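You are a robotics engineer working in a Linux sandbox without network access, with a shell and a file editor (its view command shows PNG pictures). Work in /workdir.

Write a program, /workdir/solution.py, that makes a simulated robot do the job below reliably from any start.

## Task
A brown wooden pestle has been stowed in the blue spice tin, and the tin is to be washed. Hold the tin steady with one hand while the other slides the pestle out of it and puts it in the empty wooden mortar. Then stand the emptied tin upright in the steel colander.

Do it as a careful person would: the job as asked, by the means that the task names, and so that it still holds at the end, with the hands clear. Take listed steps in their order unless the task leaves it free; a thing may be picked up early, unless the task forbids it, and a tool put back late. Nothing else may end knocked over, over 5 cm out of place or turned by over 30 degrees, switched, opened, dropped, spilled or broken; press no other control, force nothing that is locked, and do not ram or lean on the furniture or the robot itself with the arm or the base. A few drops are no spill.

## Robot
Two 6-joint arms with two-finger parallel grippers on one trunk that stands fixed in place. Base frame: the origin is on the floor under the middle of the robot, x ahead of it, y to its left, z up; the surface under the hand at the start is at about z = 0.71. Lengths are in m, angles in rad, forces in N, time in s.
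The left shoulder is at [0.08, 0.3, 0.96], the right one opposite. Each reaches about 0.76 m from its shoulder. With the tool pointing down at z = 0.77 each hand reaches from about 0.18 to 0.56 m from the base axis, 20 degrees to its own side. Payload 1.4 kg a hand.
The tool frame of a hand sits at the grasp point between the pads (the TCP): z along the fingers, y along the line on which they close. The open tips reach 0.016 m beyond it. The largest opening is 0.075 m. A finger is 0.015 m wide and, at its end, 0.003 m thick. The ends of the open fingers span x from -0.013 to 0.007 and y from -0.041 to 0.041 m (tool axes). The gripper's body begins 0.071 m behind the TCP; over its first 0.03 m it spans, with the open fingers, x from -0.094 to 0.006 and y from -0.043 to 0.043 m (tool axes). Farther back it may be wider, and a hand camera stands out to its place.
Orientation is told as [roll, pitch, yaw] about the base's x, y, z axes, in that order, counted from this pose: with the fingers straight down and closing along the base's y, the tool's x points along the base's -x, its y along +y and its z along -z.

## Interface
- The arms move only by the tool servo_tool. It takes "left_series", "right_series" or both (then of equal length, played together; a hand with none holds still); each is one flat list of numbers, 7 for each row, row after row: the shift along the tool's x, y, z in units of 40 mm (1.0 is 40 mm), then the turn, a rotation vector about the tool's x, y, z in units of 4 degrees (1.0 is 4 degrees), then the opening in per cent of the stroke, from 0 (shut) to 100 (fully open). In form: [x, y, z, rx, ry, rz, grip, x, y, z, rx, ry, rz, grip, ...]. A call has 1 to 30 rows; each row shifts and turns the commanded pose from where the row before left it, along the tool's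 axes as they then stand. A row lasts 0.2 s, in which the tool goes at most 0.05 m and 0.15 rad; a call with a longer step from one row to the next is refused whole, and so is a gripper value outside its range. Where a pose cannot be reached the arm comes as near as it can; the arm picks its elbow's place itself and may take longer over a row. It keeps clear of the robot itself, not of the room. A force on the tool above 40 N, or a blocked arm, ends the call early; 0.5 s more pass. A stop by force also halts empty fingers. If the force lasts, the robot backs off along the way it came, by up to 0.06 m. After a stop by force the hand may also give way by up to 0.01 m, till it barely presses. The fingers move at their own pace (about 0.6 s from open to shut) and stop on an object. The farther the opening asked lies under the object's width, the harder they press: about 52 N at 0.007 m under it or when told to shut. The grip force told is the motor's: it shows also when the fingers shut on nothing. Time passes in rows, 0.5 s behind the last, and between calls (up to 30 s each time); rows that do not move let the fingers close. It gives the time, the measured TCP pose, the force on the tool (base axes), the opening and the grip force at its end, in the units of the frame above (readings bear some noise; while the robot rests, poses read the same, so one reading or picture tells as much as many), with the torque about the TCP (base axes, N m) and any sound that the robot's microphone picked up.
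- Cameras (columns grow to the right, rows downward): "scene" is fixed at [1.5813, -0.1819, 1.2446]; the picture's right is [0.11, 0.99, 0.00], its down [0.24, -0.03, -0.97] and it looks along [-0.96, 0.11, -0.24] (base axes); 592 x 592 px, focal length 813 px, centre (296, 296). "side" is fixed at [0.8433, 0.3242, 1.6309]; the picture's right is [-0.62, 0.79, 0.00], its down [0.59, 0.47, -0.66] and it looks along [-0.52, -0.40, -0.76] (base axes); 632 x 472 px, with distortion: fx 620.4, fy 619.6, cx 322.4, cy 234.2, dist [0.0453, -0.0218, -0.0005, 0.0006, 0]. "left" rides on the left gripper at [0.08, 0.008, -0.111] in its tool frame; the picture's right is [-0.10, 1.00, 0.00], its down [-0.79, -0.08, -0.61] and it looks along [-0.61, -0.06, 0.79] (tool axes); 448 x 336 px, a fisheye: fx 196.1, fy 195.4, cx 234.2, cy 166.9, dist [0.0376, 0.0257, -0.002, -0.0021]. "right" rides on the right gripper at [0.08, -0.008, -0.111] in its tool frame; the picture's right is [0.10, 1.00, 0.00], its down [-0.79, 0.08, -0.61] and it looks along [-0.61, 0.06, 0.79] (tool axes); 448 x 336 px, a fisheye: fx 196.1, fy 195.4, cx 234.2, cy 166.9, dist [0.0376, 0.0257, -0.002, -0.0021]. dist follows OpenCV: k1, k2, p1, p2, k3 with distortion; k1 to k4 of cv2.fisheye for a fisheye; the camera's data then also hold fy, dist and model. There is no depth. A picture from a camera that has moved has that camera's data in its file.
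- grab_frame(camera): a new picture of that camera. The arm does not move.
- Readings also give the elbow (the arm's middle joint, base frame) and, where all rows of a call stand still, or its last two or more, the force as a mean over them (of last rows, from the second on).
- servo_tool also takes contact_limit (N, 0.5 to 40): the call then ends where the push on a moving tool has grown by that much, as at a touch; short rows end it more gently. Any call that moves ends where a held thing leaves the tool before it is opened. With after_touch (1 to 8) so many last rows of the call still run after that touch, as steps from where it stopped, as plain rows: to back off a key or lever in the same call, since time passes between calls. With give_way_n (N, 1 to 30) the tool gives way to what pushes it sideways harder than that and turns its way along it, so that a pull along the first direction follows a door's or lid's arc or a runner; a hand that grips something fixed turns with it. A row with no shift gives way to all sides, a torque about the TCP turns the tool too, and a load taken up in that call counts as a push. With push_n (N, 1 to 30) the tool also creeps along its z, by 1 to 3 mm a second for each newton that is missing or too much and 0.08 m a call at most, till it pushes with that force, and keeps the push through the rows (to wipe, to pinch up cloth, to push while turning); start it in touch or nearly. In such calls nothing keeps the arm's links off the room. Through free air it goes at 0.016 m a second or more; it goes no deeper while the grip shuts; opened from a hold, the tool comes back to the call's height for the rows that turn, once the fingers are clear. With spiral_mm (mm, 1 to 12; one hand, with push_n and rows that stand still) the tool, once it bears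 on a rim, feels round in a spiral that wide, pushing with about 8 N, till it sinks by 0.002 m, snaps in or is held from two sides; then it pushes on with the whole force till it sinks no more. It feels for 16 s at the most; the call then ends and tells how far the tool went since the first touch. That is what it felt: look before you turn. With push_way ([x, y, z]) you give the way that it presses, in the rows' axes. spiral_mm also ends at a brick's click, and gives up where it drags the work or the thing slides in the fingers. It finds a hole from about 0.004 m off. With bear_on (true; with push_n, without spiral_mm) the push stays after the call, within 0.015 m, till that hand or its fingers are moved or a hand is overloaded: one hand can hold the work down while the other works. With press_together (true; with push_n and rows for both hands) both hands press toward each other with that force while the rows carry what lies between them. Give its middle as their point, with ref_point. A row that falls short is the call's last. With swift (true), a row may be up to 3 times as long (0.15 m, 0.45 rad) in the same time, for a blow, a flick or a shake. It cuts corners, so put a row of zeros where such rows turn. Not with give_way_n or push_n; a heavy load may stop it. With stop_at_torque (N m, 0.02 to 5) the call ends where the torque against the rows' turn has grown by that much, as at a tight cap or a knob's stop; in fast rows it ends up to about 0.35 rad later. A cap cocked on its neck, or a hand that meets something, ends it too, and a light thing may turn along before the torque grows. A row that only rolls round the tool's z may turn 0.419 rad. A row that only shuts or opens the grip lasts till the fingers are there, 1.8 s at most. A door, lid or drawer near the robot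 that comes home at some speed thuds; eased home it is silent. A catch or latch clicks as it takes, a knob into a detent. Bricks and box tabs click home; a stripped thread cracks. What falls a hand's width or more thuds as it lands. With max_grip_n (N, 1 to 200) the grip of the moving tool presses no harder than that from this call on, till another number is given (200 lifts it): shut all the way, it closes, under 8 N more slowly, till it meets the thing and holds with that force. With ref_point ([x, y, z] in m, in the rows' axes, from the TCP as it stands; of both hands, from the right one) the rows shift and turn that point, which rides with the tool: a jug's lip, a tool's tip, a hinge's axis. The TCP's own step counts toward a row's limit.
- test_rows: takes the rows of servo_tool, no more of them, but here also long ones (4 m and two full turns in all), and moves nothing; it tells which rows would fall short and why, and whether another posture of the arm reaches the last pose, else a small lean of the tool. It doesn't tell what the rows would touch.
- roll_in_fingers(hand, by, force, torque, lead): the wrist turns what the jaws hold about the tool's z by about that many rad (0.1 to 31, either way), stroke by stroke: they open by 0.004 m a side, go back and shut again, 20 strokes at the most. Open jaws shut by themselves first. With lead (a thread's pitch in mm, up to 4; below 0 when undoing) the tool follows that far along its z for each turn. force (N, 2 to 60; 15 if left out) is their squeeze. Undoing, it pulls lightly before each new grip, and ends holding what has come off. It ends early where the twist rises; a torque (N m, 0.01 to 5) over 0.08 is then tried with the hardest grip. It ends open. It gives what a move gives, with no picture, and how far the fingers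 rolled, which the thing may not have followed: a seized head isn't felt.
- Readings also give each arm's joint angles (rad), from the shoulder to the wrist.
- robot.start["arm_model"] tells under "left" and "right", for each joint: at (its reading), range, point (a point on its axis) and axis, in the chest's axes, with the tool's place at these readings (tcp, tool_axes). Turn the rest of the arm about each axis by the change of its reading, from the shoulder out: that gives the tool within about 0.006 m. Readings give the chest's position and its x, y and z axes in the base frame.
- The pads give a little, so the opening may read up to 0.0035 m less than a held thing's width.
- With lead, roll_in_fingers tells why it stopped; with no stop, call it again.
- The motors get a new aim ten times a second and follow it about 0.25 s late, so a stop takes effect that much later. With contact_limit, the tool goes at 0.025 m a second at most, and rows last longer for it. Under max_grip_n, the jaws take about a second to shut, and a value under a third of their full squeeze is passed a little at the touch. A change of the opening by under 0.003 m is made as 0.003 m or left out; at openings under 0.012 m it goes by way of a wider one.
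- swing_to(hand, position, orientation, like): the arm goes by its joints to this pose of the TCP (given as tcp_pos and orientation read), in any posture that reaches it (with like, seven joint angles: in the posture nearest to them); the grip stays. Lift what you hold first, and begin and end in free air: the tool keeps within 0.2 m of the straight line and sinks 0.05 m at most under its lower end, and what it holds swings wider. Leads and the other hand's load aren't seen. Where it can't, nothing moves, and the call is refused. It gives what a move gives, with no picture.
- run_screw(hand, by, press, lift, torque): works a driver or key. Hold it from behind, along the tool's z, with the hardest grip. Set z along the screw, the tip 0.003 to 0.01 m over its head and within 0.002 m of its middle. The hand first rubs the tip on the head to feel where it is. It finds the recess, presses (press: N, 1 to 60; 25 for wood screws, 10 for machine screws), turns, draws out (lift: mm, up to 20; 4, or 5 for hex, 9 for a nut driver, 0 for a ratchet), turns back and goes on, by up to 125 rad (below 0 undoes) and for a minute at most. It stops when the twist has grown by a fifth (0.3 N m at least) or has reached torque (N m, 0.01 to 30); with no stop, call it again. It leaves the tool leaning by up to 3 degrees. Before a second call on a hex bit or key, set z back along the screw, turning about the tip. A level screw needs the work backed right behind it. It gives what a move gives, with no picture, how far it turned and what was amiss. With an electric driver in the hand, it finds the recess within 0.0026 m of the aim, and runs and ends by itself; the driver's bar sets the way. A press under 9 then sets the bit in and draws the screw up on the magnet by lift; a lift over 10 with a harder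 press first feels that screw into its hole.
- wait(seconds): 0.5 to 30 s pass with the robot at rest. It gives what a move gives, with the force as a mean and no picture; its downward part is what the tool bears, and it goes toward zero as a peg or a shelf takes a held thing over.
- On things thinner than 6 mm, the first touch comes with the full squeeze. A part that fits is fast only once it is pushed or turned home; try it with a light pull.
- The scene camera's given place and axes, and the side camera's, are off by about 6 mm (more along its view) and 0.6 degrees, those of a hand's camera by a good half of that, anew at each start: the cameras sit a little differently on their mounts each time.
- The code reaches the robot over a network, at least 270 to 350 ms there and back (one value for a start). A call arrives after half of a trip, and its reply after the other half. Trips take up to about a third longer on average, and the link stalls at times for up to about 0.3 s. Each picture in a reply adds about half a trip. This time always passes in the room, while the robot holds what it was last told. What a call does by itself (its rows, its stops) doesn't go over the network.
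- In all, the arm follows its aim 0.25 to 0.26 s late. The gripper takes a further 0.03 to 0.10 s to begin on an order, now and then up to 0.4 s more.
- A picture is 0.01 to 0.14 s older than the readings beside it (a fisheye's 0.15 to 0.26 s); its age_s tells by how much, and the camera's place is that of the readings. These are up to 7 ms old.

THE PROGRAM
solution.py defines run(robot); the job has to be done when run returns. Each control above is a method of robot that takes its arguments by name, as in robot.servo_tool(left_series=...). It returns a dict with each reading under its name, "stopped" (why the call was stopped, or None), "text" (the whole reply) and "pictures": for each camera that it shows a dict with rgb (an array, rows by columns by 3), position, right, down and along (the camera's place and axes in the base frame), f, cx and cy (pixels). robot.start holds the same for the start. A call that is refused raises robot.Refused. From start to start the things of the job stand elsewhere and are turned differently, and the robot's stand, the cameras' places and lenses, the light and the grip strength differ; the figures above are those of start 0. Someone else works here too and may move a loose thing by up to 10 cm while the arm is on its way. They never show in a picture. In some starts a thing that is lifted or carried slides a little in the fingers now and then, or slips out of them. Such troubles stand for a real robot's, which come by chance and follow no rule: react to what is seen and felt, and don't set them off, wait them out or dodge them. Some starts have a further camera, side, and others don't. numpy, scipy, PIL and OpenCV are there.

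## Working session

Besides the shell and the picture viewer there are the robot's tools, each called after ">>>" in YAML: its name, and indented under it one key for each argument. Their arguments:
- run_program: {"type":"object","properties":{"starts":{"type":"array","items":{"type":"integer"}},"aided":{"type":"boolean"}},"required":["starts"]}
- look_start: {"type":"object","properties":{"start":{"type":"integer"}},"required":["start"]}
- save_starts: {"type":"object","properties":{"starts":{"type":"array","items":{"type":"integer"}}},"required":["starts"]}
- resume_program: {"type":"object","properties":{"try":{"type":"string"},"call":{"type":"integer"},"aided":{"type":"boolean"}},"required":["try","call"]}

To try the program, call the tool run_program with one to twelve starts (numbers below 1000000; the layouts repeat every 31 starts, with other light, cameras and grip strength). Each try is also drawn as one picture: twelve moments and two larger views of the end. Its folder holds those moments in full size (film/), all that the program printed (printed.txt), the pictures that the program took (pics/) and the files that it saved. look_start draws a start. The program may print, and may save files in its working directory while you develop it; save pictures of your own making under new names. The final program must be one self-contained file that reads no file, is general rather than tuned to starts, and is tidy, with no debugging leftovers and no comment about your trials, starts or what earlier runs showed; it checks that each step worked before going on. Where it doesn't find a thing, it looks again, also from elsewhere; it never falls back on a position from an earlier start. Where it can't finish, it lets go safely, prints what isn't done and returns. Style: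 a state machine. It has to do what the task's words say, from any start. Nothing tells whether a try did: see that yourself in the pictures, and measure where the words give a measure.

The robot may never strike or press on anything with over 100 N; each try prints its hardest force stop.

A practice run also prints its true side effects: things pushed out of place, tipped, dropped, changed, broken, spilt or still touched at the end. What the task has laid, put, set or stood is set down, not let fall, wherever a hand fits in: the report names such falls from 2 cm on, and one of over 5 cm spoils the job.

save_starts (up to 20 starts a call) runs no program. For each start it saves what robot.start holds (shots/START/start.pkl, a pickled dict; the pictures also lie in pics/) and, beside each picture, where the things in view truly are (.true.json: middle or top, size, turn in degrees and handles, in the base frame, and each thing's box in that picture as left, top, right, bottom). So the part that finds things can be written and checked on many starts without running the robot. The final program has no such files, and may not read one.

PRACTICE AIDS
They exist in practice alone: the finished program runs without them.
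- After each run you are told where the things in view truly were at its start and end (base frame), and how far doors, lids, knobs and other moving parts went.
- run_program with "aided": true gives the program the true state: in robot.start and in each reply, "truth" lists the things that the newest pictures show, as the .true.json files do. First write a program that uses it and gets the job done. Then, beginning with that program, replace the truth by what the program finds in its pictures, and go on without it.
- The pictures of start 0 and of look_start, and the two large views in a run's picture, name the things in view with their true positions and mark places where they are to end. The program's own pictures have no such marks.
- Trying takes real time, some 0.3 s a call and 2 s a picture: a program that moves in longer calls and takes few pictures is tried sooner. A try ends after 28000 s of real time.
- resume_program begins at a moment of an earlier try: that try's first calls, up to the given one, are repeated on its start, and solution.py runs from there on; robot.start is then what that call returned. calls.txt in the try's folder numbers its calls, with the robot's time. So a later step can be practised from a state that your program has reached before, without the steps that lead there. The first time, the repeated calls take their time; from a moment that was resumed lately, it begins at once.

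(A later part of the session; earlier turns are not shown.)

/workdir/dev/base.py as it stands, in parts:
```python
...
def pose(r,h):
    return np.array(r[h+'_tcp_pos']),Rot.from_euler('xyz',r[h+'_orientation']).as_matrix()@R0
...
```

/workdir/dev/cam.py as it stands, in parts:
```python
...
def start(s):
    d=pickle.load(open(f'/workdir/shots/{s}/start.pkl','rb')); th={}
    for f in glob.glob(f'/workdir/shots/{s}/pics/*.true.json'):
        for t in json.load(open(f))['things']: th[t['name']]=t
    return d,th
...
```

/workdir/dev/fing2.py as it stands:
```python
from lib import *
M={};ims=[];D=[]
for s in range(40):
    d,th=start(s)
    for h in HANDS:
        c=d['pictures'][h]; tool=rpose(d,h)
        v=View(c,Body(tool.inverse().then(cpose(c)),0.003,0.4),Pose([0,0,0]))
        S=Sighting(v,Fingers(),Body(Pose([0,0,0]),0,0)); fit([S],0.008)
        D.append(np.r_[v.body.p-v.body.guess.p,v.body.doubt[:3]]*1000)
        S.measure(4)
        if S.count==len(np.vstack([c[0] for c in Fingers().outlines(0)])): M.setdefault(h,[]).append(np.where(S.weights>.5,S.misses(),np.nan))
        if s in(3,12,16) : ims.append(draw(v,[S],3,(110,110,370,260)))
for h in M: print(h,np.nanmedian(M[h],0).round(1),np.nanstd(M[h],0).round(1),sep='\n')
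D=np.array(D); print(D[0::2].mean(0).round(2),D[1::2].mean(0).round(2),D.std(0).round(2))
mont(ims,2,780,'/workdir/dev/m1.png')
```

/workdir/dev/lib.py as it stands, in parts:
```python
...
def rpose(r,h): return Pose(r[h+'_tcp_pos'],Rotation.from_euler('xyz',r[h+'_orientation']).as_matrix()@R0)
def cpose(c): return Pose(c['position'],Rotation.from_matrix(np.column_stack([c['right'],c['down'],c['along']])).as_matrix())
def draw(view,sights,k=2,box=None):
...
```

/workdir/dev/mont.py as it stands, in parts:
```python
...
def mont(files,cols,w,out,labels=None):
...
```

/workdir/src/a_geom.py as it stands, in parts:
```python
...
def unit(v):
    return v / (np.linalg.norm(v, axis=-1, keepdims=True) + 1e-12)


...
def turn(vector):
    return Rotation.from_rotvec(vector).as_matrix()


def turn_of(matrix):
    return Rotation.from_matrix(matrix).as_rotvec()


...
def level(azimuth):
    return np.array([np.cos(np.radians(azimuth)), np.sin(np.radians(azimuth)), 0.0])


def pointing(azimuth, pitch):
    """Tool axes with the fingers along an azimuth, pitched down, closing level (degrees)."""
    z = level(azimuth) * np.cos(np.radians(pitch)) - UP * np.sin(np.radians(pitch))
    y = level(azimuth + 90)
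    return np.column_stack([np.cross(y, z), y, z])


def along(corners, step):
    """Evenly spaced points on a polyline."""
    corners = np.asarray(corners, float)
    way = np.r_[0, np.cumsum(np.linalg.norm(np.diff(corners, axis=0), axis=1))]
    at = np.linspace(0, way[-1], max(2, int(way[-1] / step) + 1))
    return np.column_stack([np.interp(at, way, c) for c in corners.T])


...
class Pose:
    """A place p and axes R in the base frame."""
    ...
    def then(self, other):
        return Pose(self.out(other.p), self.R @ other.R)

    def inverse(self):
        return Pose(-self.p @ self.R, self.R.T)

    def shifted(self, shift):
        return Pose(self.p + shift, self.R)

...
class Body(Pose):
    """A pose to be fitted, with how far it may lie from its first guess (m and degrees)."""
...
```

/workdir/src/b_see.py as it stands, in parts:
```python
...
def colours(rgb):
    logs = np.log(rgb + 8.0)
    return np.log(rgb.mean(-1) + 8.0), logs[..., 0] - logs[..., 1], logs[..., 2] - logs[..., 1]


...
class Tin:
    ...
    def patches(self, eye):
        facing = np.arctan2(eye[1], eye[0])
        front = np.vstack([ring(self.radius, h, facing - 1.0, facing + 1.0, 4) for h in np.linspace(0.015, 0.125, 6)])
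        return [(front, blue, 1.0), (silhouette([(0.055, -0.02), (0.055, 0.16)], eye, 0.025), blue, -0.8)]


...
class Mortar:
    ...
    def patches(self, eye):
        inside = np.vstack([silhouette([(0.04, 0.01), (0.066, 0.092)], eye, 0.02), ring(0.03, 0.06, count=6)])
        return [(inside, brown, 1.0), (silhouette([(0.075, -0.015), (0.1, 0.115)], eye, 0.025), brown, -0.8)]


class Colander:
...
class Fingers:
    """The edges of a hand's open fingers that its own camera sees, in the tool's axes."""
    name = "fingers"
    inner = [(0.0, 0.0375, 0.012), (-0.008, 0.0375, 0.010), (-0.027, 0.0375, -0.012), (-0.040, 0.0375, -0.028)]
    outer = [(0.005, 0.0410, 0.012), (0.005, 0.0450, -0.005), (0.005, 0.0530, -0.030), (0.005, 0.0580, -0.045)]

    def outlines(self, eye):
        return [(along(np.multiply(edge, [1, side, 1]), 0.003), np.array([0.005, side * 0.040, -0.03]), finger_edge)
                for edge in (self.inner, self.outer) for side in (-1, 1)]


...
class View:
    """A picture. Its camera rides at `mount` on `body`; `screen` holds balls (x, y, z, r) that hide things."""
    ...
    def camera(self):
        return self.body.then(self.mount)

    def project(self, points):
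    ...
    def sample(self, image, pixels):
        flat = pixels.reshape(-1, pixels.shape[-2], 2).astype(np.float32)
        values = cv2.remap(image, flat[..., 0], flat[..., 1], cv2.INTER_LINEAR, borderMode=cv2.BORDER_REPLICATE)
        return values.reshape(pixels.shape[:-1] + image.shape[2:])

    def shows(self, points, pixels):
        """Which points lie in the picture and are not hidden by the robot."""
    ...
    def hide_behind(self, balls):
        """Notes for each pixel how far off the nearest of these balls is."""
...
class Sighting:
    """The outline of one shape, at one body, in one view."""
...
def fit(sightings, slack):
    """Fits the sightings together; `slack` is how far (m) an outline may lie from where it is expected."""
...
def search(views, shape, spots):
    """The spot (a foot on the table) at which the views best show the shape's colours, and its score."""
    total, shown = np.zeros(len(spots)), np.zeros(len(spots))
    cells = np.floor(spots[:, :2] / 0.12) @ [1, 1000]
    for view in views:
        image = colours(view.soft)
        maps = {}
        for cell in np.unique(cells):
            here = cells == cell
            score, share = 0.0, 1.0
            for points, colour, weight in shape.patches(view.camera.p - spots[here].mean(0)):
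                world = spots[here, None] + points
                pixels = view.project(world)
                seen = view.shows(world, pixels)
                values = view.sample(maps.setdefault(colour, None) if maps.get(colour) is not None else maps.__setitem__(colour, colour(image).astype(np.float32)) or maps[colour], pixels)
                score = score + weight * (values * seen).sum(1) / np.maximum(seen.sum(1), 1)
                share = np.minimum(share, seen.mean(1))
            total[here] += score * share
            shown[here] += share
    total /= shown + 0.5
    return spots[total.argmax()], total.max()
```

View /workdir/dev/m1.png

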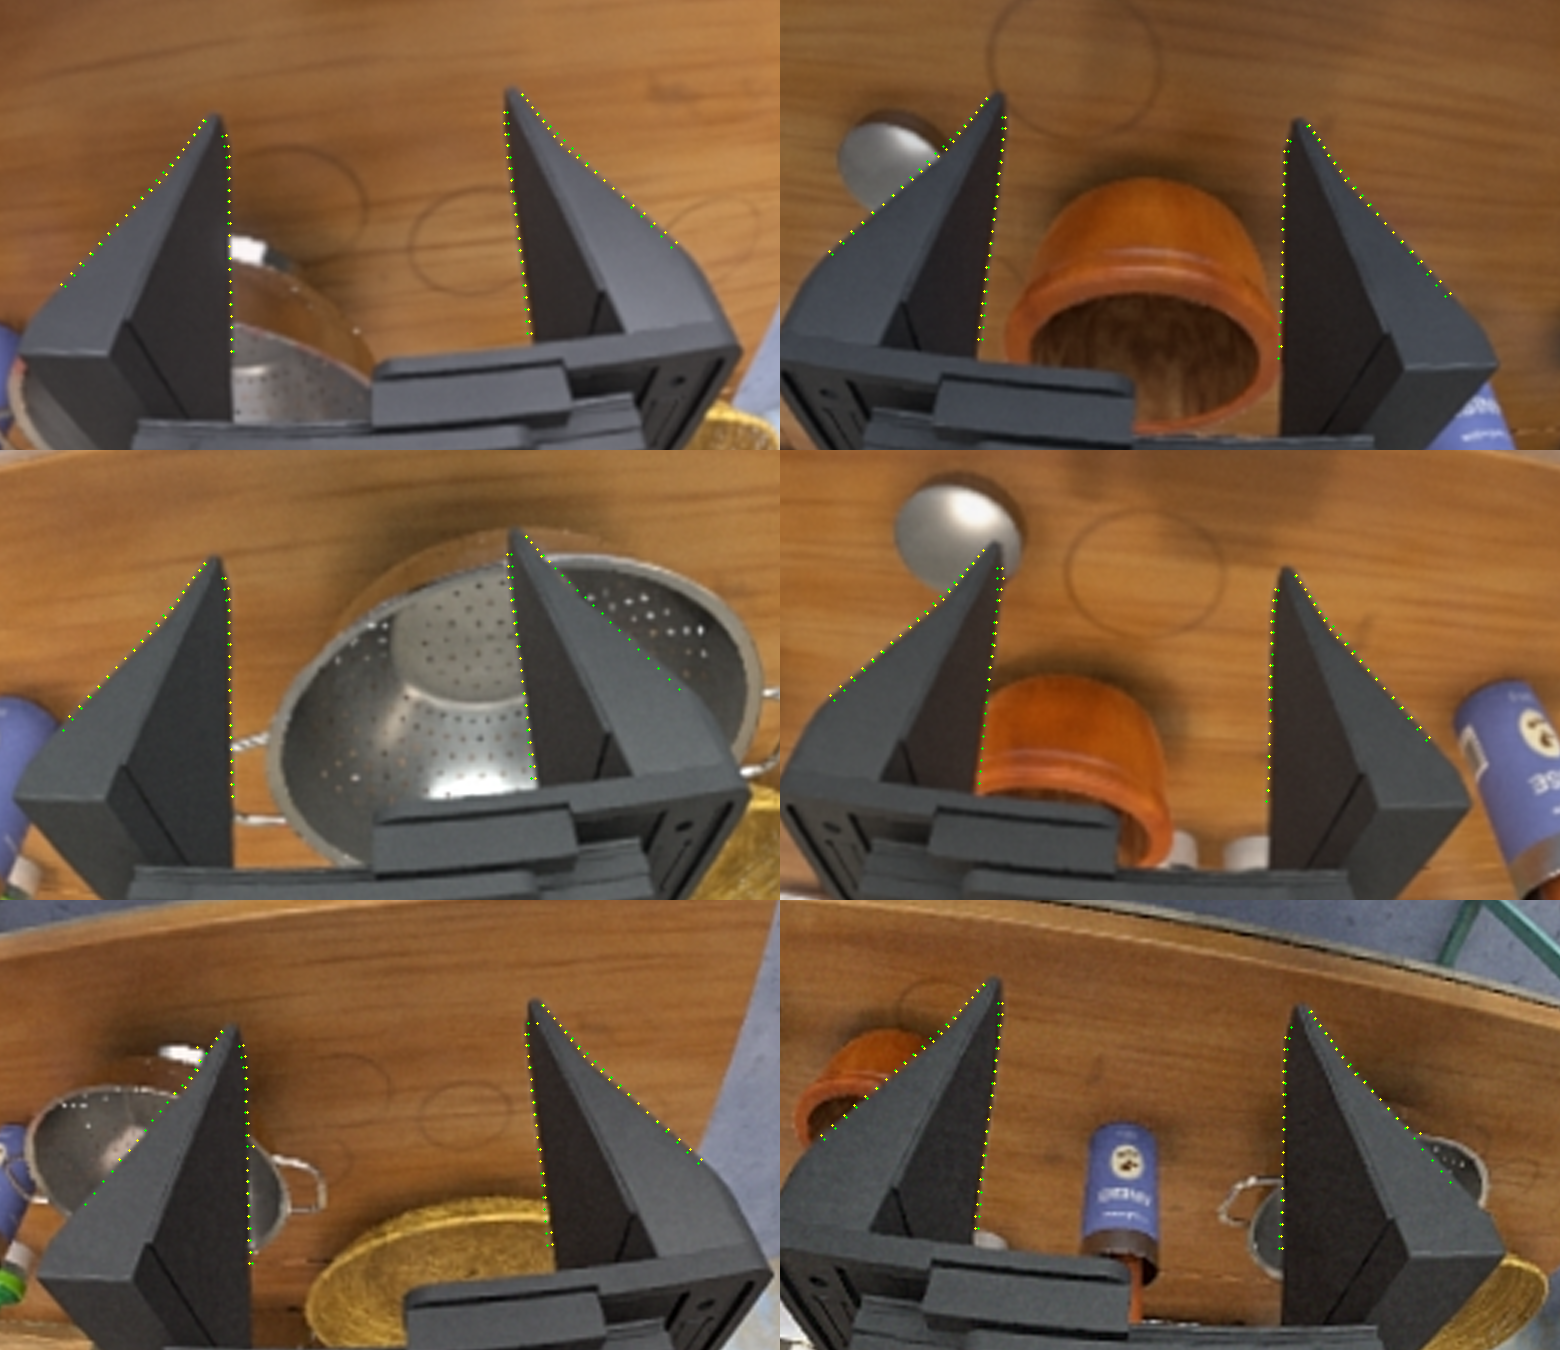

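```bash
cd /workdir; python3 - <<'E'
import re
s=open('src/b_see.py').read()
s=s.replace("""    inner = [(0.0, 0.0375, 0.012), (-0.008, 0.0375, 0.010), (-0.027, 0.0375, -0.012), (-0.040, 0.0375, -0.028)]
    outer = [(0.005, 0.0410, 0.012), (0.005, 0.0450, -0.005), (0.005, 0.0530, -0.030), (0.005, 0.0580, -0.045)]
""","""    inner = [(-0.001, 0.0375, 0.0145), (-0.007, 0.0375, 0.012), (-0.027, 0.0375, -0.010), (-0.039, 0.0375, -0.024)]
    outer = [(0.005, 0.0413, 0.012), (0.005, 0.0441, -0.005), (0.005, 0.0532, -0.030), (0.005, 0.0590, -0.045)]
""")
old=s[s.index("        image = colours(view.soft)"):s.index("                score = score + weight")]
new='''        maps = {colour: colour(colours(view.soft)).astype(np.float32) for _, colour, _ in shape.patches(np.ones(3))}
        for cell in np.unique(cells):
            here = cells == cell
            score, share = 0.0, 1.0
            for points, colour, weight in shape.patches(view.camera.p - spots[here].mean(0)):
                world = spots[here, None] + points
                pixels = view.project(world)
                seen = view.shows(world, pixels)
                values = view.sample(maps[colour], pixels)
'''
s=s.replace(old,new)
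open('src/b_see.py','w').write(s)
E
cat > src/c_arm.py <<'E'


# ---------------------------------------------------------------- the robot's shape

def balls_on(corners, radius):
    points = along(corners, 0.7 * radius)
    return np.column_stack([points, np.full(len(points), radius)])


def hand_balls(width=OPEN):
    """Balls (x, y, z, r) that fill a hand, in the tool's axes."""
    parts = []
    for z, back in zip((0.013, 0.005, -0.005, -0.017, -0.030, -0.043, -0.056),
                       (-0.007, -0.012, -0.019, -0.029, -0.040, -0.058, -0.085)):
        r = np.interp(z, [-0.056, -0.005, 0.013], [0.012, 0.005, 0.003])
        for side in (-1, 1):
            parts.append(balls_on([(0.006 - r, side * (width / 2 + r), z), (back, side * (width / 2 + r), z)], r))
    for x in np.linspace(-0.085, -0.003, 6):
        parts.append(balls_on([(x, -0.036, -0.072), (x, 0.036, -0.072)], 0.012))
    parts += [balls_on([(-0.044, 0, -0.1), (-0.044, 0, -0.18)], 0.031), balls_on([(-0.1, 0, -0.16), (-0.1, 0, -0.17)], 0.036),
              balls_on([(-0.014, 0, -0.118), (0.08, 0, -0.118)], 0.008), balls_on([(0.088, -0.007, -0.119), (0.088, 0.007, -0.119)], 0.016)]
    return np.vstack(parts)


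def placed(balls, pose):
    return np.column_stack([pose.out(balls[:, :3]), balls[:, 3]])


class Chain:
    """The joints of one arm."""

    def __init__(self, model, chest):
        used = [i for i, axis in enumerate(model["axis"]) if np.any(axis)]
        self.used = used
        self.rest = np.array(model["at"])[used]
        self.limits = np.array(model["range"])[used]
        self.points = chest.out(np.array(model["point"])[used])
        self.axes = unit(np.array(model["axis"])[used] @ chest.R.T)
        self.tool = chest.then(Pose(model["tcp"], Rotation.from_matrix(np.transpose(model["tool_axes"])).as_matrix()))

    def forward(self, angles):
        """The tool's pose and each joint's point and axis."""
        moved, points, axes = Pose(np.zeros(3)), [], []
        for R, point, axis in zip(turn(self.axes * (angles - self.rest)[:, None]), self.points, self.axes):
            points.append(moved.out(point))
            axes.append(moved.R @ axis)
            moved = moved.then(Pose(point - R @ point, R))
        return moved.then(self.tool), np.array(points), np.array(axes)

    def solve(self, goal, angles=None):
        """Joint angles that reach the goal with the elbow bent and clear of the joints' ends, or None."""
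        angles = self.rest.copy() if angles is None else angles.copy()
        for _ in range(25):
            tool, points, axes = self.forward(angles)
            miss = np.r_[goal.p - tool.p, 0.2 * turn_of(goal.R @ tool.R.T)]
            if np.linalg.norm(miss) < 5e-4:
                span = np.linalg.norm(points[3] - points[1]) / np.linalg.norm(np.diff(points[1:4], axis=0), axis=1).sum()
                return angles if span < 0.975 else None
            slope = np.vstack([np.cross(axes, tool.p - points).T, 0.2 * axes.T])
            step = np.linalg.solve(slope.T @ slope + 1e-4 * np.eye(len(angles)), slope.T @ miss)
            angles = np.clip(angles + step / max(1.0, 2 * abs(step).max()), self.limits[:, 0] + 0.08, self.limits[:, 1] - 0.08)
        return None

    def balls(self, angles):
        return balls_on(self.forward(angles)[1][1:5], 0.04)
E
cd dev; python3 fing2.py | head -30 | cut -c1-200; cat > surv0.py <<'E'
from lib import *
def spots(x0=.25,x1=.9,y0=-.6,y1=.6,st=.01):
    X,Y=np.meshgrid(np.arange(x0,x1,st),np.arange(y0,y1,st)); return np.c_[X.ravel(),Y.ravel(),np.full(X.size,TABLE)]
ims=[];E=[]
for s in range(40):
    d,th=start(s); t0=time.time()
    chest=Pose(d['chest position'],np.transpose(d['chest axes']))
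    B=[]
    for h in HANDS:
        ch=Chain(d['arm_model'][h],chest); B+=[ch.balls(ch.rest),placed(hand_balls(),rpose(d,h))]
    B=np.vstack(B); V=[]
    for n,c in d['pictures'].items():
        if n in HANDS:
            tool=rpose(d,n); m=Body(tool.inverse().then(cpose(c)),0.003,0.4)
            fit([Sighting(View(c,m,Pose([0,0,0])),Fingers(),Body(Pose([0,0,0]),0,0))],0.008)
            v=View(c,Body(tool,0.005,2.5),m)
        else: v=View(c,Body(cpose(c),0.006,0.5),Pose([0,0,0]))
        v.hide_behind(B); V.append(v)
    S=[];o=f'{s:2d}';bs=[]
    for sh,n in((Tin(),'anise tin'),(Mortar(),'wooden mortar'),(Colander(),'colander')):
        p,sc=search(V,sh,spots()); tr=np.array(th[n]['centre'][:2]); o+=f' {np.round((p[:2]-tr)*1000)} {sc:.2f}'
        b=Body(Pose(p),[.03,.03,0],0); bs.append((b,tr)); S+=[Sighting(v,sh,b) for v in V]
    fit(S,0.02)
    o+=' |'+''.join(f' {np.round((b.p[:2]-tr)*1000)}' for b,tr in bs); E.append([b.p[:2]-tr for b,tr in bs])
    for v,n in zip(V,d['pictures']):
        if n in HANDS: o+=f' {n[0]} {np.round((v.body.p-v.body.guess.p)*1000)}{np.degrees(turn_of(v.body.R@v.body.guess.R.T)).round(1)}'
    print(o,round(time.time()-t0,1))
    if s in(0,6,21): ims+=[draw(v,S,1) for v in V]
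print(np.std(E,0).round(4),np.mean(E,0).round(4))
mont(ims,4,450,'/workdir/dev/m1.png')
E
python3 surv0.py
```

```text
left
[-0.5 -0.9 -0.4 -0.4 -0.4 -0.4 -0.4 -0.4 -0.3 -0.1  0.1  0.2  0.4  0.5
  0.6  0.8  0.9  1.   1.1 -0.4 -0.6 -0.4 -0.4 -0.4 -0.4 -0.4 -0.3 -0.2
 -0.   0.2  0.3  0.5  0.6  0.8  1.   1.1  1.3  1.5 -0.1 -0.  -0.1 -0.2
 -0.2 -0.2  0.1  0.6  0.6  0.4  0.3  0.2  0.1 -0.  -0.1 -0.3 -0.2 -0.4
 -0.4 -0.4  0.   0.  -0.  -0.1 -0.1 -0.2  0.2  0.8  0.8  0.7  0.6  0.4
  0.3  0.1 -0.1 -0.2 -0.3 -0.4 -0.5 -0.6]
[0.3 0.3 0.6 0.2 0.4 0.2 0.3 0.2 0.2 0.5 0.2 0.3 0.3 0.3 0.3 0.3 0.4 0.3
 0.3 0.3 0.3 0.2 0.5 0.3 0.2 0.2 0.2 0.3 0.2 0.2 0.2 0.2 0.3 0.3 0.2 0.3
 0.3 0.3 0.7 0.2 0.2 0.3 0.2 0.2 0.7 0.3 0.4 0.4 0.3 0.3 0.2 0.2 0.3 0.3
 0.3 0.4 0.6 0.3 0.2 0.3 0.2 0.1 0.2 0.4 0.4 0.2 0.2 0.3 0.1 0.1 0.2 0.6
 0.3 0.2 0.2 0.2 0.2 0.2]
right
[-0.2 -0.5 -0.3 -0.3 -0.2 -0.3 -0.2 -0.1 -0.2  0.1  0.2  0.4  0.7  0.8
  0.9  1.1  1.3  1.4  1.7 -0.5 -0.8 -0.5 -0.4 -0.4 -0.4 -0.5 -0.5 -0.4
 -0.1 -0.1  0.1  0.3  0.4  0.7  0.8  0.9  1.1  1.2  0.  -0.  -0.  -0.1
 -0.1 -0.1  0.2  0.8  0.8  0.7  0.6  0.5  0.3  0.1 -0.  -0.1 -0.2 -0.3
 -0.4 -0.5 -0.1 -0.1 -0.1 -0.2 -0.2 -0.3 -0.   0.5  0.6  0.5  0.4  0.2
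  0.1 -0.  -0.2 -0.3 -0.3 -0.4 -0.5 -0.5]
[0.9 0.3 0.3 0.3 0.3 0.2 0.2 0.2 0.3 0.2 0.3 0.2 0.3 0.3 0.2 0.3 0.2 0.3
 0.2 0.3 0.3 0.2 0.3 0.4 0.3 0.3 0.3 0.3 0.3 0.3 0.3 0.3 0.2 0.3 0.3 0.3
 0.3 0.3 0.2 0.2 0.2 0.2 0.2 0.2 0.2 0.2 0.1 0.1 0.6 0.1 0.1 0.1 0.2 0.2
 0.2 0.2 0.2 0.2 0.2 0.2 0.2 0.2 0.1 0.2 0.2 0.1 0.5 0.2 0.2 0.1 0.2 0.3
 0.2 0.7 0.8 0.2 0.2 0.4]
[-0.41  0.31  0.75  0.7   1.    1.08] [-0.71  0.39 -0.28  0.71  0.99  1.17] [2.34 2.01 2.64 0.05 0.02 0.18]
 0 [0. 5.] 0.59 [16.  2.] 0.67 [ 7. -9.] 0.45 | [-0.  3.] [-0.  5.] [1. 1.] r [ 7.  7. -4.][2.3 1.4 2.2] l [ 3. -1. -7.][-0.2  1.5 -2.9] 1.6
 1 [  6. -10.] 0.57 [-1. -1.] 0.66 [-1.  6.] 0.42 | [-0. -2.] [ 2. -1.] [ 3. -3.] r [ 1.  4. -1.][-2.8  0.   1.6] l [ 3. -3. -3.][1.  2.1 2.1] 1.5
 2 [ 0. -8.] 0.69 [  0. -16.] 0.67 [14. -1.] 0.59 | [-7.  4.] [-8. 11.] [-6.  1.] r [5. 5. 3.][-1.2 -3.2  6.1] l [ 1.  1. -5.][-1.6  3.5  2.1] 1.7
 3 [ -2. -10.] 0.59 [ 9. -5.] 0.64 [8. 0.] 0.57 | [-3. -5.] [-2. -1.] [-2. -6.] r [ 4. -1. -2.][-1.3  1.6  1.8] l [-1. -2. -1.][ 2.5  4.2 -0.5] 1.6
 4 [-10. -10.] 0.63 [-1. -1.] 0.63 [  3. -16.] 0.53 | [1. 2.] [3. 6.] [ 2. -1.] r [ 6.  5. -1.][0.2 1.4 2.2] l [ 3. -2. -3.][-1.8 -0.8  2.2] 1.4
 5 [ 10. -10.] 0.49 [ -3. -23.] 0.57 [12. -2.] 0.34 | [-0. -4.] [ 1. -3.] [ 3. -5.] r [0. 2. 1.][-2.1 -0.9  5.3] l [ 3. -5. -3.][ 1.5 -0.   2.3] 1.5
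 6 [-10.  -7.] 0.62 [ -6. -18.] 0.66 [-2. -5.] 0.67 | [-8. -6.] [-8. -3.] [-6. -7.] r [ 2. -1.  1.][ 0.4 -0.4  1.2] l [ 0. -5. -5.][1.6 1.  1.1] 1.5
 7 [-6. 10.] 0.59 [8. 5.] 0.62 [ 1. -1.] 0.48 | [-3.  1.] [-0.  4.] [-2. -2.] r [ 7.  9. -7.][1.4 4.2 4.2] l [ 0. -2. -4.][-0.8  0.6  0.1] 1.5
 8 [ 0. -2.] 0.55 [-1. -3.] 0.53 [5. 7.] 0.62 | [-6. -4.] [-5. -1.] [-5. -7.] r [ 2.  3. -1.][ 2.  -2.7  3. ] l [-0. -7. -3.][ 1.   0.8 -1.9] 1.5
 9 [ 4. 10.] 0.66 [7. 7.] 0.60 [-4. 14.] 0.44 | [ 5. -7.] [ 4. -7.] [ 8. -7.] r [ 2. -2.  2.][-2.2  0.5 -1. ] l [ 3. -5.  5.][ 2.1 -2.7  1.6] 1.5
10 [  6. -10.] 0.46 [ 3. -2.] 0.53 [-4.  0.] 0.53 | [-2. -2.] [-1.  2.] [-2. -4.] r [ 3.  5. -1.][-1.   1.1  2.3] l [ 6. -4. -1.][2.3 1.  0.3] 1.6
11 [-10.   4.] 0.52 [-6. -9.] 0.58 [ 0. 15.] 0.58 | [-8. -4.] [-10.  -3.] [-6. -3.] r [-2.  0.  3.][-2.3 -0.6 -2.6] l [-3. -5. -6.][-2.8 -1.  -0.7] 1.5
12 [ -9. -10.] 0.48 [ 3. -4.] 0.69 [-4. -9.] 0.48 | [-4. -0.] [-4.  3.] [-4. -3.] r [-1.  2.  2.][-0.7 -2.5 -0.3] l [-1. -2. -3.][-0.2  1.3 -0.6] 1.5
13 [-11.  10.] 0.54 [-11.   7.] 0.70 [-12.  -1.] 0.39 | [-0. -2.] [2. 1.] [ 0. -2.] r [6. 3. 0.][-0.6  2.2 -1.9] l [ 2. -3. -4.][-0.1  1.1  0.6] 1.6
14 [3. 0.] 0.58 [ 1. -6.] 0.67 [3. 0.] 0.39 | [-1.  1.] [-1.  1.] [-2. -1.] r [ 7.  3. -5.][-1.3 -4.1  4.1] l [ 1. -1. -7.][ 1.1  2.2 -0.4] 1.6
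15 [-13.   0.] 0.49 [ 2. 14.] 0.51 [ 5. -7.] 0.56 | [-4.  1.] [-6.  2.] [-3. -0.] r [ 2.  3. -2.][-0.4  0.1  0.9] l [ 5.  9. -2.][1.4 1.4 3.7] 1.5
16 [ 0. -7.] 0.49 [ 4. -5.] 0.62 [17. 12.] 0.60 | [-5. -5.] [-6. -4.] [-2. -7.] r [2. 0. 0.][ 0.1 -1.   5. ] l [ 2. -5. -3.][ 0.  -1.2  0.1] 1.6
17 [ -1. -10.] 0.55 [-6. -5.] 0.68 [0. 0.] 0.50 | [-2. -6.] [ 1. -5.] [ 0. -8.] r [ 8. -1. -8.][ 2.  -0.6 -1.6] l [ 1. -6. -6.][ 0.5 -2.3 -0.5] 1.5
18 [  0. -25.] 0.49 [-5. -8.] 0.48 [1. 8.] 0.55 | [-3. -3.] [-4. -1.] [-1. -3.] r [-3.  0.  1.][-1.2  1.4  0.4] l [ 1. -2. -2.][ 0.2 -2.8  3.4] 1.6
19 [ 4. 10.] 0.54 [12. -4.] 0.53 [4. 0.] 0.44 | [ 0. -5.] [ 0. -3.] [ 1. -7.] r [ 9. -1. -5.][-1.3  1.3  0.7] l [ 1. -8. -7.][-0.9  3.3  0.9] 1.6
20 [-10.   0.] 0.70 [11.  5.] 0.66 [-10.   7.] 0.56 | [-4.  2.] [-5.  4.] [-3.  0.] r [1. 3. 0.][ 1.3 -0.4 -2.1] l [-1.  2. -2.][ 2.7  0.4 -1.8] 1.6
21 [-10.  -1.] 0.59 [-3.  0.] 0.49 [-1.  6.] 0.47 | [-7.  4.] [-5.  8.] [-5.  1.] r [ 2.  6. -6.][-0.8 -0.2 -0.7] l [-1. -1. -3.][ 1.1  3.  -2.7] 1.6
22 [-10.  -5.] 0.73 [ -4. -12.] 0.71 [-4. -5.] 0.48 | [ 4. -2.] [5. 3.] [ 3. -6.] r [ 4.  2. -2.][ 0.4 -0.8 -0.4] l [-1. -2.  0.][ 0.1 -1.6  2. ] 1.8
23 [-10. -12.] 0.68 [-1. -7.] 0.72 [-20.  -2.] 0.45 | [ 3. -0.] [5. 3.] [ 2. -3.] r [12.  3. -6.][ 0.8  0.1 -2.2] l [-2.  2.  3.][ 0.  -1.5  1.3] 1.6
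24 [  4. -20.] 0.74 [  3. -12.] 0.63 [ 13. -12.] 0.57 | [2. 2.] [4. 6.] [ 1. -2.] r [6. 9. 1.][ 0.2 -0.1  0.6] l [ 3. -2. -7.][ 0.7 -2.2  1.7] 1.6
25 [1. 0.] 0.65 [12.  4.] 0.55 [-7.  0.] 0.43 | [0. 3.] [-0.  5.] [1. 1.] r [ 3.  4. -1.][-1.6  2.9 -2.3] l [ 3.  2. -5.][-2.1 -1.9 -2.2] 1.5
26 [-20.  -3.] 0.64 [-10. -13.] 0.61 [-2. -2.] 0.50 | [-0.  3.] [2. 7.] [-0. -0.] r [ 8.  5. -4.][-1.9  1.9  2.8] l [ 2. -2. -4.][-0.1 -0.2  2.8] 1.6
27 [-4.  0.] 0.65 [ -6. -18.] 0.60 [  4. -16.] 0.69 | [-2.  3.] [-2.  6.] [-0. -1.] r [ 6.  8. -4.][-0.7  0.8  2.1] l [ 3. -1. -6.][-0.8 -2.9 -2.4] 1.5
28 [-10.  15.] 0.52 [-3. 19.] 0.65 [-8. 18.] 0.47 | [-6. -9.] [-9. -8.] [-4. -8.] r [-1. -1.  4.][-0.6  0.3  3.2] l [ 3. -7. -6.][-1.7  0.9 -0.4] 1.6
29 [0. 3.] 0.61 [ 0. -1.] 0.58 [0. 2.] 0.45 | [-5. -4.] [-6. -3.] [-2. -4.] r [ 2. -1. -2.][-1.9  1.3  2.8] l [ 1. -4. -6.][-1.1 -0.6 -1.5] 1.5
30 [0. 5.] 0.64 [ 6. -1.] 0.52 [-8. -3.] 0.57 | [4. 6.] [6. 8.] [1. 2.] r [6. 6. 2.][-0.8  2.  -1.7] l [-1.  1.  4.][1.4 2.6 0.8] 1.6
31 [10. -5.] 0.54 [26.  2.] 0.50 [17. 11.] 0.60 | [-0. -3.] [1. 1.] [ 1. -3.] r [ 3. -1.  1.][-0.6  3.1  1.2] l [ 4. -2. -6.][-0.2  2.5 -2.8] 1.6
32 [-4.  0.] 0.52 [ -1. -11.] 0.69 [-1.  6.] 0.57 | [4. 0.] [4. 4.] [ 4. -4.] r [ 4.  8. -1.][-2.8 -0.5  1.3] l [-1. -1. -1.][1.6 1.5 2.1] 1.5
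33 [  0. -18.] 0.66 [ 10. -16.] 0.55 [ 14. -11.] 0.51 | [-0. -4.] [-1. -0.] [ 0. -5.] r [ 4. -1.  1.][-3.5 -2.8  4.9] l [ 0. -1. -3.][-1.1  2.7  2.2] 1.5
34 [ 8. 10.] 0.62 [9. 5.] 0.66 [-2. 10.] 0.56 | [-2. -2.] [-1.  1.] [-1. -5.] r [3. 0. 0.][-3.5  0.4  0.9] l [-1.  1. -1.][2.3 4.  0.1] 1.6
35 [-10. -20.] 0.65 [ -1. -21.] 0.66 [  3. -16.] 0.44 | [2. 3.] [3. 6.] [ 2. -0.] r [ 7.  5. -4.][0.4 1.5 1.7] l [ 3. -1. -5.][-1.7 -0.4  2.4] 1.6
36 [-10.  10.] 0.42 [-13.  -3.] 0.62 [ 2. -2.] 0.42 | [-2. -1.] [ 0. -0.] [-1. -2.] r [3. 1. 1.][-1.6 -0.1  6. ] l [ 2. -2. -7.][0.6 1.  2.5] 1.5
37 [0. 3.] 0.73 [4. 2.] 0.64 [ 8. -5.] 0.59 | [-4.  3.] [-3.  6.] [-2.  1.] r [ 5.  7. -5.][-0.5 -1.4  1.3] l [ 0. -0. -5.][2.1 0.2 1.6] 1.6
38 [  4. -10.] 0.60 [ 8. -5.] 0.73 [ 1. -1.] 0.48 | [-4.  1.] [-1.  2.] [-3. -4.] r [ 6.  7. -7.][1.5 3.7 4. ] l [-1. -4. -1.][-1.   0.5  0.3] 1.6
39 [-10.  -2.] 0.52 [  9. -13.] 0.36 [ 5. -3.] 0.51 | [-4. -4.] [-2. -1.] [-2. -5.] r [3. 4. 0.][ 1.2 -3.4  2.2] l [ 2. -5. -3.][ 1.6  1.  -1.3] 1.5
[[0.0034 0.0035]
 [0.0041 0.0043]
 [0.0029 0.0029]] [[-0.0019 -0.001 ]
 [-0.0012  0.0015]
 [-0.0008 -0.0031]]
```

View /workdir/dev/m1.png

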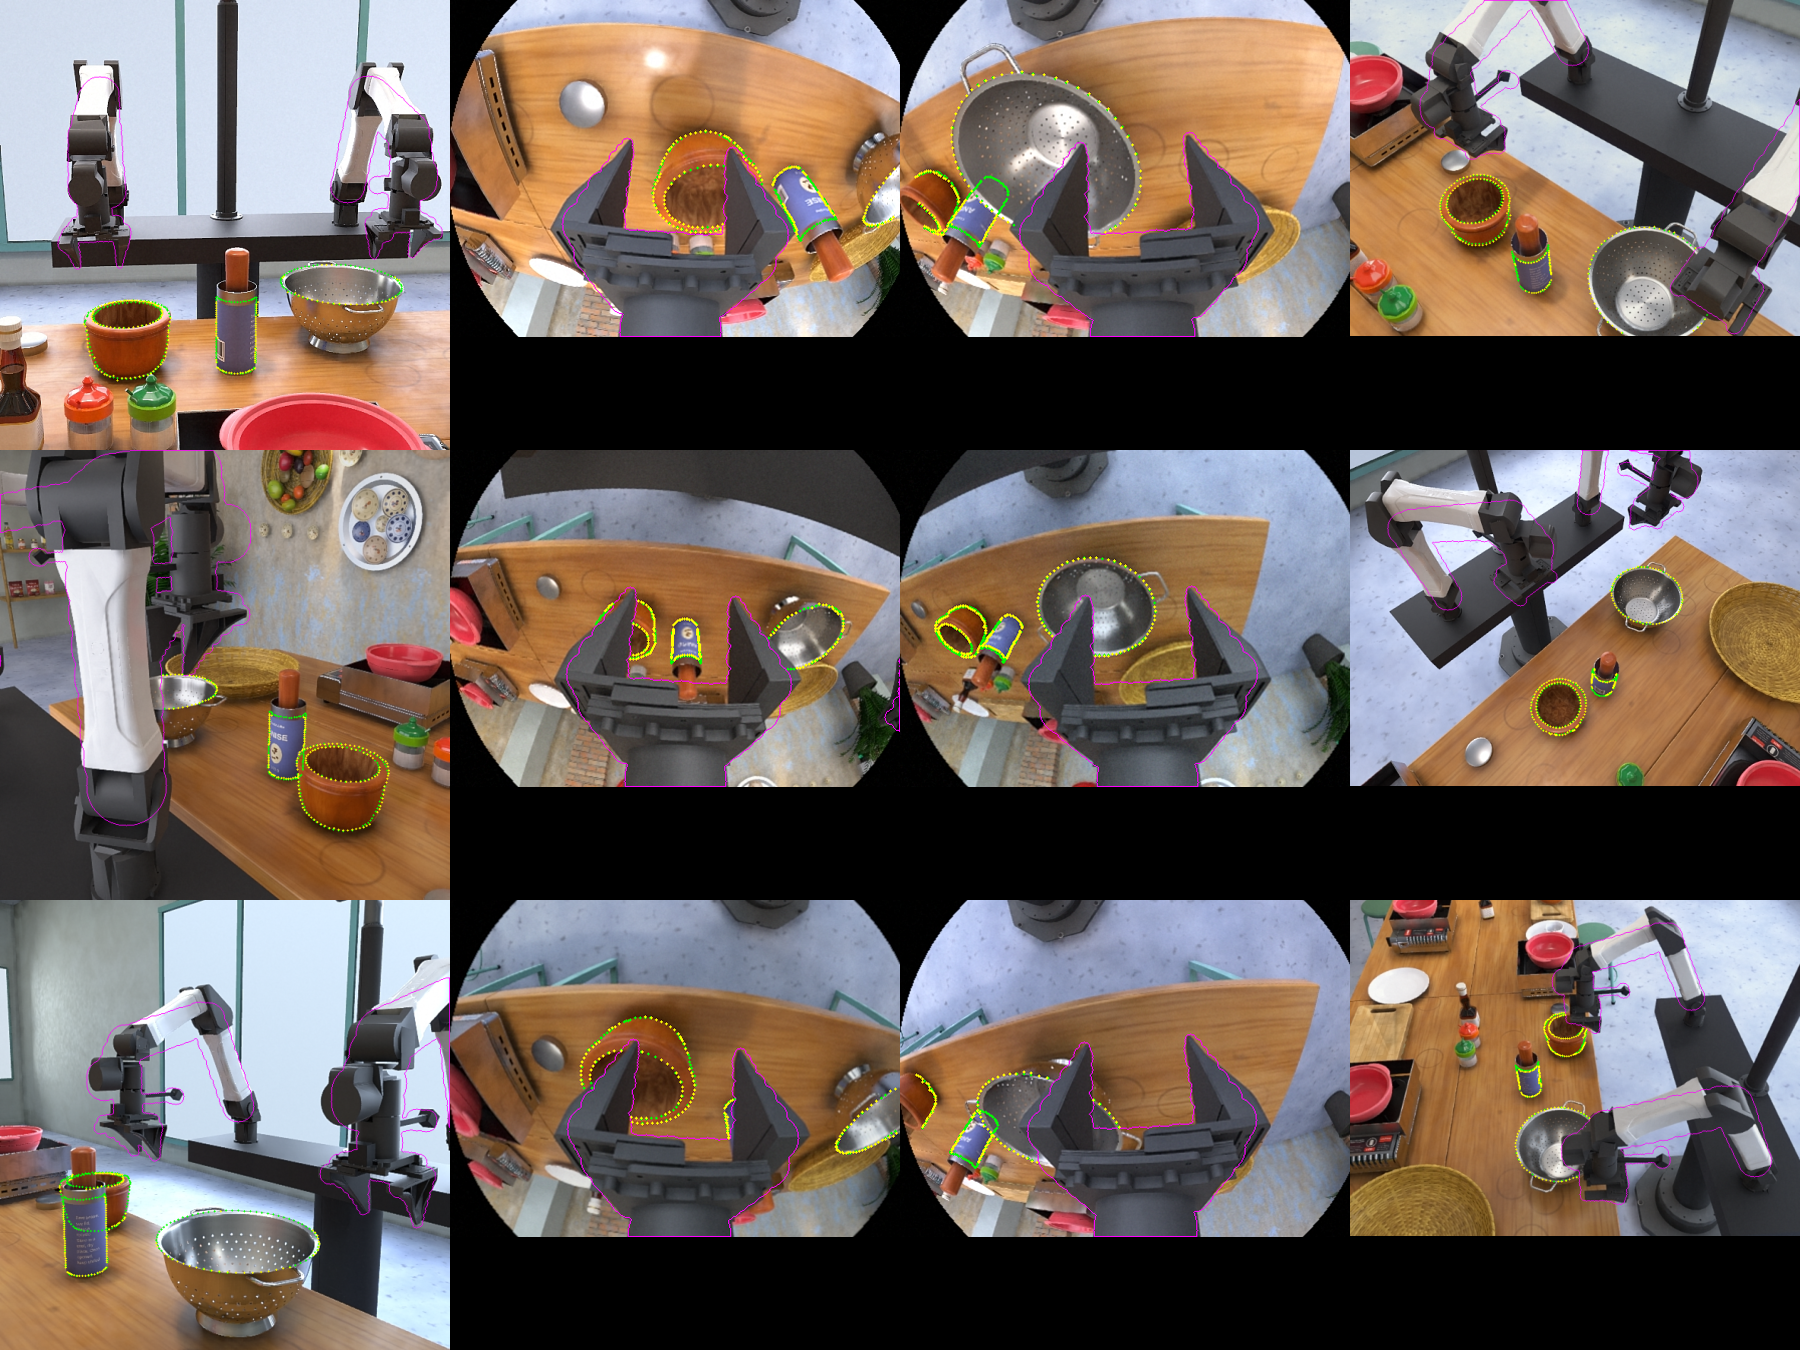

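```bash
cd /workdir; python3 - <<'E'
s=open('src/b_see.py').read()
s=s.replace("(-0.027, 0.0375, -0.010), (-0.039, 0.0375, -0.024)]","(-0.021, 0.0375, -0.004), (-0.039, 0.0385, -0.024)]")
s=s.replace("(0.005, 0.0441, -0.005), (0.005, 0.0532, -0.030), (0.005, 0.0590, -0.045)]","(0.005, 0.0442, -0.005), (0.005, 0.0532, -0.030), (0.005, 0.0592, -0.045)]")
open('src/b_see.py','w').write(s)
E
cd dev; cat > feas.py <<'E'
from lib import *
from scipy.spatial.distance import cdist
def gap_rev(balls,foot,outline):
    q=np.column_stack([np.hypot(*(balls[:,:2]-foot[:2]).T),balls[:,2]-foot[2]])
    a=np.array(outline[:-1]);b=np.array(outline[1:]);e=b-a
    t=np.clip(((q[:,None]-a)*e).sum(-1)/(e*e).sum(-1),0,1)
    d=np.linalg.norm(q[:,None]-a-t[...,None]*e,axis=-1).min(1)
    ins=(q[:,1]<a[:,1].max())&(q[:,0]<np.interp(q[:,1],a[1:,1],a[1:,0]))
    return (np.where(ins,-d,d)-balls[:,3]).min()
COL=[(0,0),(0.06,0),(0.06,0.02),(0.09,0.05),(0.11,0.085),(0.118,0.114),(0.15,0.115),(0.15,0.125),(0,0.125)]
MOR=[(0,0),(0.055,0),(0.07,0.035),(0.078,0.09),(0.076,0.103),(0,0.103)]
def gap(A,B): return (cdist(A[:,:3],B[:,:3])-A[:,3,None]-B[:,3]).min()
HB=hand_balls(); HR=hand_balls(0.065); print(len(HB))
for s in range(31):
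    d,th=start(s); chest=Pose(d['chest position'],np.transpose(d['chest axes']))
    CL,CR=[Chain(d['arm_model'][h],chest) for h in HANDS]
    tin,mor,col=[np.r_[th[n]['centre'][:2],TABLE] for n in('anise tin','wooden mortar','colander')]
    Ls=[];Rs=[]
    for az in range(-70,31,10):
        for z in(0.79,0.81,0.83,0.85):
            P=Pose([*tin[:2],z],pointing(az,10)); S=P.shifted(-0.055*level(az))
            q=CL.solve(P)
            if q is None or CL.solve(S,q) is None: continue
            B=np.vstack([placed(HB,P),CL.balls(q)]); A=np.vstack([B,placed(HB,S),placed(HB,S.shifted(0.03*UP)),placed(HB,S.shifted(0.06*UP))])
            Ls.append((az,z,min(gap_rev(A,col,COL),gap_rev(A,mor,MOR),(A[:,2]-A[:,3]).min()-TABLE),B))
    for az in range(10,101,10):
        for pitch in(10,20,30):
            P=Pose([*tin[:2],0.912],pointing(az,pitch)); S=P.shifted(-0.05*P.axis)
            q=CR.solve(P)
            if q is None or CR.solve(P.shifted(0.185*UP),q) is None: continue
            B=np.vstack([placed(HR,P),CR.balls(q),placed(HR,S)])
            Rs.append((az,pitch,min(gap_rev(B,col,COL),gap_rev(B,mor,MOR)),B))
    res=[(min(l[2],r[2],gap(l[3],r[3])),l[0],l[1],r[0],r[1]) for l in Ls if l[2]>0.0 for r in Rs if r[2]>0 and r[0]-l[0]>=70]
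    res.sort(reverse=True)
    b10=[x for x in res if x[4]==10]
    print(s,tin[:2],'R az max',max(r[0] for r in Rs),[(round(x[0]*1000),)+x[1:] for x in res[:3]+b10[:1]])
E
python3 feas.py
```

```text
177
0 [ 0.54  -0.045] R az max 90 [(2, 0, 0.81, 70, 30), (1, 0, 0.81, 80, 20), (0, 10, 0.81, 80, 20), (0, 0, 0.81, 90, 10)]
1 [0.674 0.   ] R az max 40 []
2 [ 0.59  -0.062] R az max 80 [(6, -50, 0.81, 80, 10), (4, -50, 0.81, 70, 20), (4, -50, 0.81, 70, 10), (6, -50, 0.81, 80, 10)]
3 [ 0.662 -0.05 ] R az max 60 [(-5, -10, 0.81, 60, 10), (-16, -30, 0.85, 50, 10), (-16, -20, 0.85, 60, 10), (-5, -10, 0.81, 60, 10)]
4 [0.56 0.  ] R az max 80 [(2, -10, 0.81, 60, 30), (1, -10, 0.81, 70, 20), (0, -10, 0.81, 60, 20), (0, -10, 0.81, 80, 10)]
5 [0.63 0.  ] R az max 60 [(-5, -10, 0.81, 60, 10), (-16, -20, 0.85, 60, 10), (-20, -10, 0.83, 60, 10), (-5, -10, 0.81, 60, 10)]
6 [ 0.54  -0.093] R az max 80 [(6, -50, 0.81, 80, 10), (6, -50, 0.81, 80, 20), (4, -50, 0.81, 70, 20), (6, -50, 0.81, 80, 10)]
7 [0.636 0.   ] R az max 60 [(6, -70, 0.81, 60, 10), (5, -70, 0.83, 60, 10), (4, -60, 0.81, 60, 10), (6, -70, 0.81, 60, 10)]
8 [ 0.64  -0.108] R az max 70 [(-5, 0, 0.81, 70, 10), (-14, -10, 0.83, 70, 10), (-16, -20, 0.85, 60, 10), (-5, 0, 0.81, 70, 10)]
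9 [0.676 0.   ] R az max 40 [(-20, -30, 0.83, 40, 10), (-21, -30, 0.85, 40, 10), (-20, -30, 0.83, 40, 10)]
10 [0.554 0.   ] R az max 90 [(2, -10, 0.81, 80, 20), (2, -10, 0.81, 60, 30), (1, -10, 0.81, 70, 20), (0, 0, 0.81, 90, 10)]
11 [ 0.54  -0.024] R az max 90 [(0, 10, 0.81, 80, 20), (-3, 10, 0.81, 90, 10), (-5, 10, 0.81, 80, 10), (-3, 10, 0.81, 90, 10)]
12 [0.609 0.   ] R az max 70 [(9, -70, 0.83, 70, 10), (9, -70, 0.81, 70, 10), (6, -70, 0.81, 60, 10), (9, -70, 0.83, 70, 10)]
13 [0.591 0.   ] R az max 80 [(1, -20, 0.81, 60, 20), (0, -10, 0.81, 60, 20), (0, -20, 0.81, 50, 20), (0, -20, 0.81, 70, 10)]
14 [0.507 0.   ] R az max 90 [(4, -10, 0.81, 90, 20), (3, -10, 0.81, 80, 30), (3, 0, 0.81, 80, 30), (0, 0, 0.81, 90, 10)]
15 [0.453 0.05 ] R az max 100 [(4, 0, 0.81, 100, 20), (3, 0, 0.81, 90, 30), (3, 0, 0.81, 80, 30), (0, 10, 0.81, 100, 10)]
16 [ 0.64  -0.153] R az max 70 [(-15, -30, 0.85, 70, 10), (-16, -20, 0.85, 60, 10), (-16, -30, 0.85, 50, 10), (-15, -30, 0.85, 70, 10)]
17 [0.501 0.   ] R az max 90 [(4, -20, 0.81, 80, 30), (4, -20, 0.81, 80, 20), (4, -10, 0.81, 90, 20), (1, -20, 0.81, 90, 10)]
18 [ 0.59  -0.045] R az max 80 [(12, -70, 0.81, 80, 10), (11, -70, 0.83, 80, 10), (9, -60, 0.83, 80, 10), (12, -70, 0.81, 80, 10)]
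19 [0.476 0.   ] R az max 100 [(4, -10, 0.81, 90, 20), (3, -10, 0.81, 80, 30), (3, 0, 0.81, 80, 30), (1, -10, 0.81, 100, 10)]
20 [0.6 0. ] R az max 70 [(9, -70, 0.81, 70, 10), (6, -70, 0.81, 60, 10), (6, -60, 0.81, 70, 10), (9, -70, 0.81, 70, 10)]
21 [ 0.64  -0.159] R az max 60 [(2, -40, 0.81, 50, 20), (2, -40, 0.81, 30, 30), (1, -40, 0.81, 40, 20), (0, -40, 0.81, 50, 10)]
22 [ 0.64  -0.085] R az max 70 [(4, -50, 0.81, 70, 10), (4, -60, 0.81, 70, 10), (4, -60, 0.81, 60, 10), (4, -50, 0.81, 70, 10)]
23 [ 0.59  -0.018] R az max 80 [(1, -10, 0.81, 70, 20), (0, -10, 0.81, 60, 20), (0, 0, 0.81, 70, 20), (0, -10, 0.81, 80, 10)]
24 [0.596 0.   ] R az max 80 [(6, -50, 0.81, 80, 10), (4, -50, 0.81, 70, 10), (4, -40, 0.81, 80, 10), (6, -50, 0.81, 80, 10)]
25 [0.519 0.05 ] R az max 90 [(12, -60, 0.81, 90, 10), (11, -60, 0.83, 90, 10), (9, -50, 0.83, 90, 10), (12, -60, 0.81, 90, 10)]
26 [ 0.59  -0.067] R az max 80 [(4, -40, 0.81, 80, 10), (4, -40, 0.81, 60, 20), (4, -30, 0.81, 70, 20), (4, -40, 0.81, 80, 10)]
27 [ 0.574 -0.05 ] R az max 80 [(6, -50, 0.81, 80, 10), (4, -50, 0.81, 70, 20), (4, -50, 0.81, 70, 10), (6, -50, 0.81, 80, 10)]
28 [ 0.59  -0.095] R az max 80 [(4, -30, 0.81, 70, 20), (3, -30, 0.81, 50, 30), (2, -20, 0.81, 70, 20), (1, -30, 0.81, 80, 10)]
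29 [ 0.59  -0.073] R az max 80 [(4, -40, 0.81, 80, 10), (4, -40, 0.81, 60, 20), (4, -30, 0.81, 70, 20), (4, -40, 0.81, 80, 10)]
30 [ 0.59  -0.015] R az max 80 [(6, -50, 0.81, 80, 10), (4, -50, 0.81, 70, 20), (4, -50, 0.81, 70, 10), (6, -50, 0.81, 80, 10)]
```

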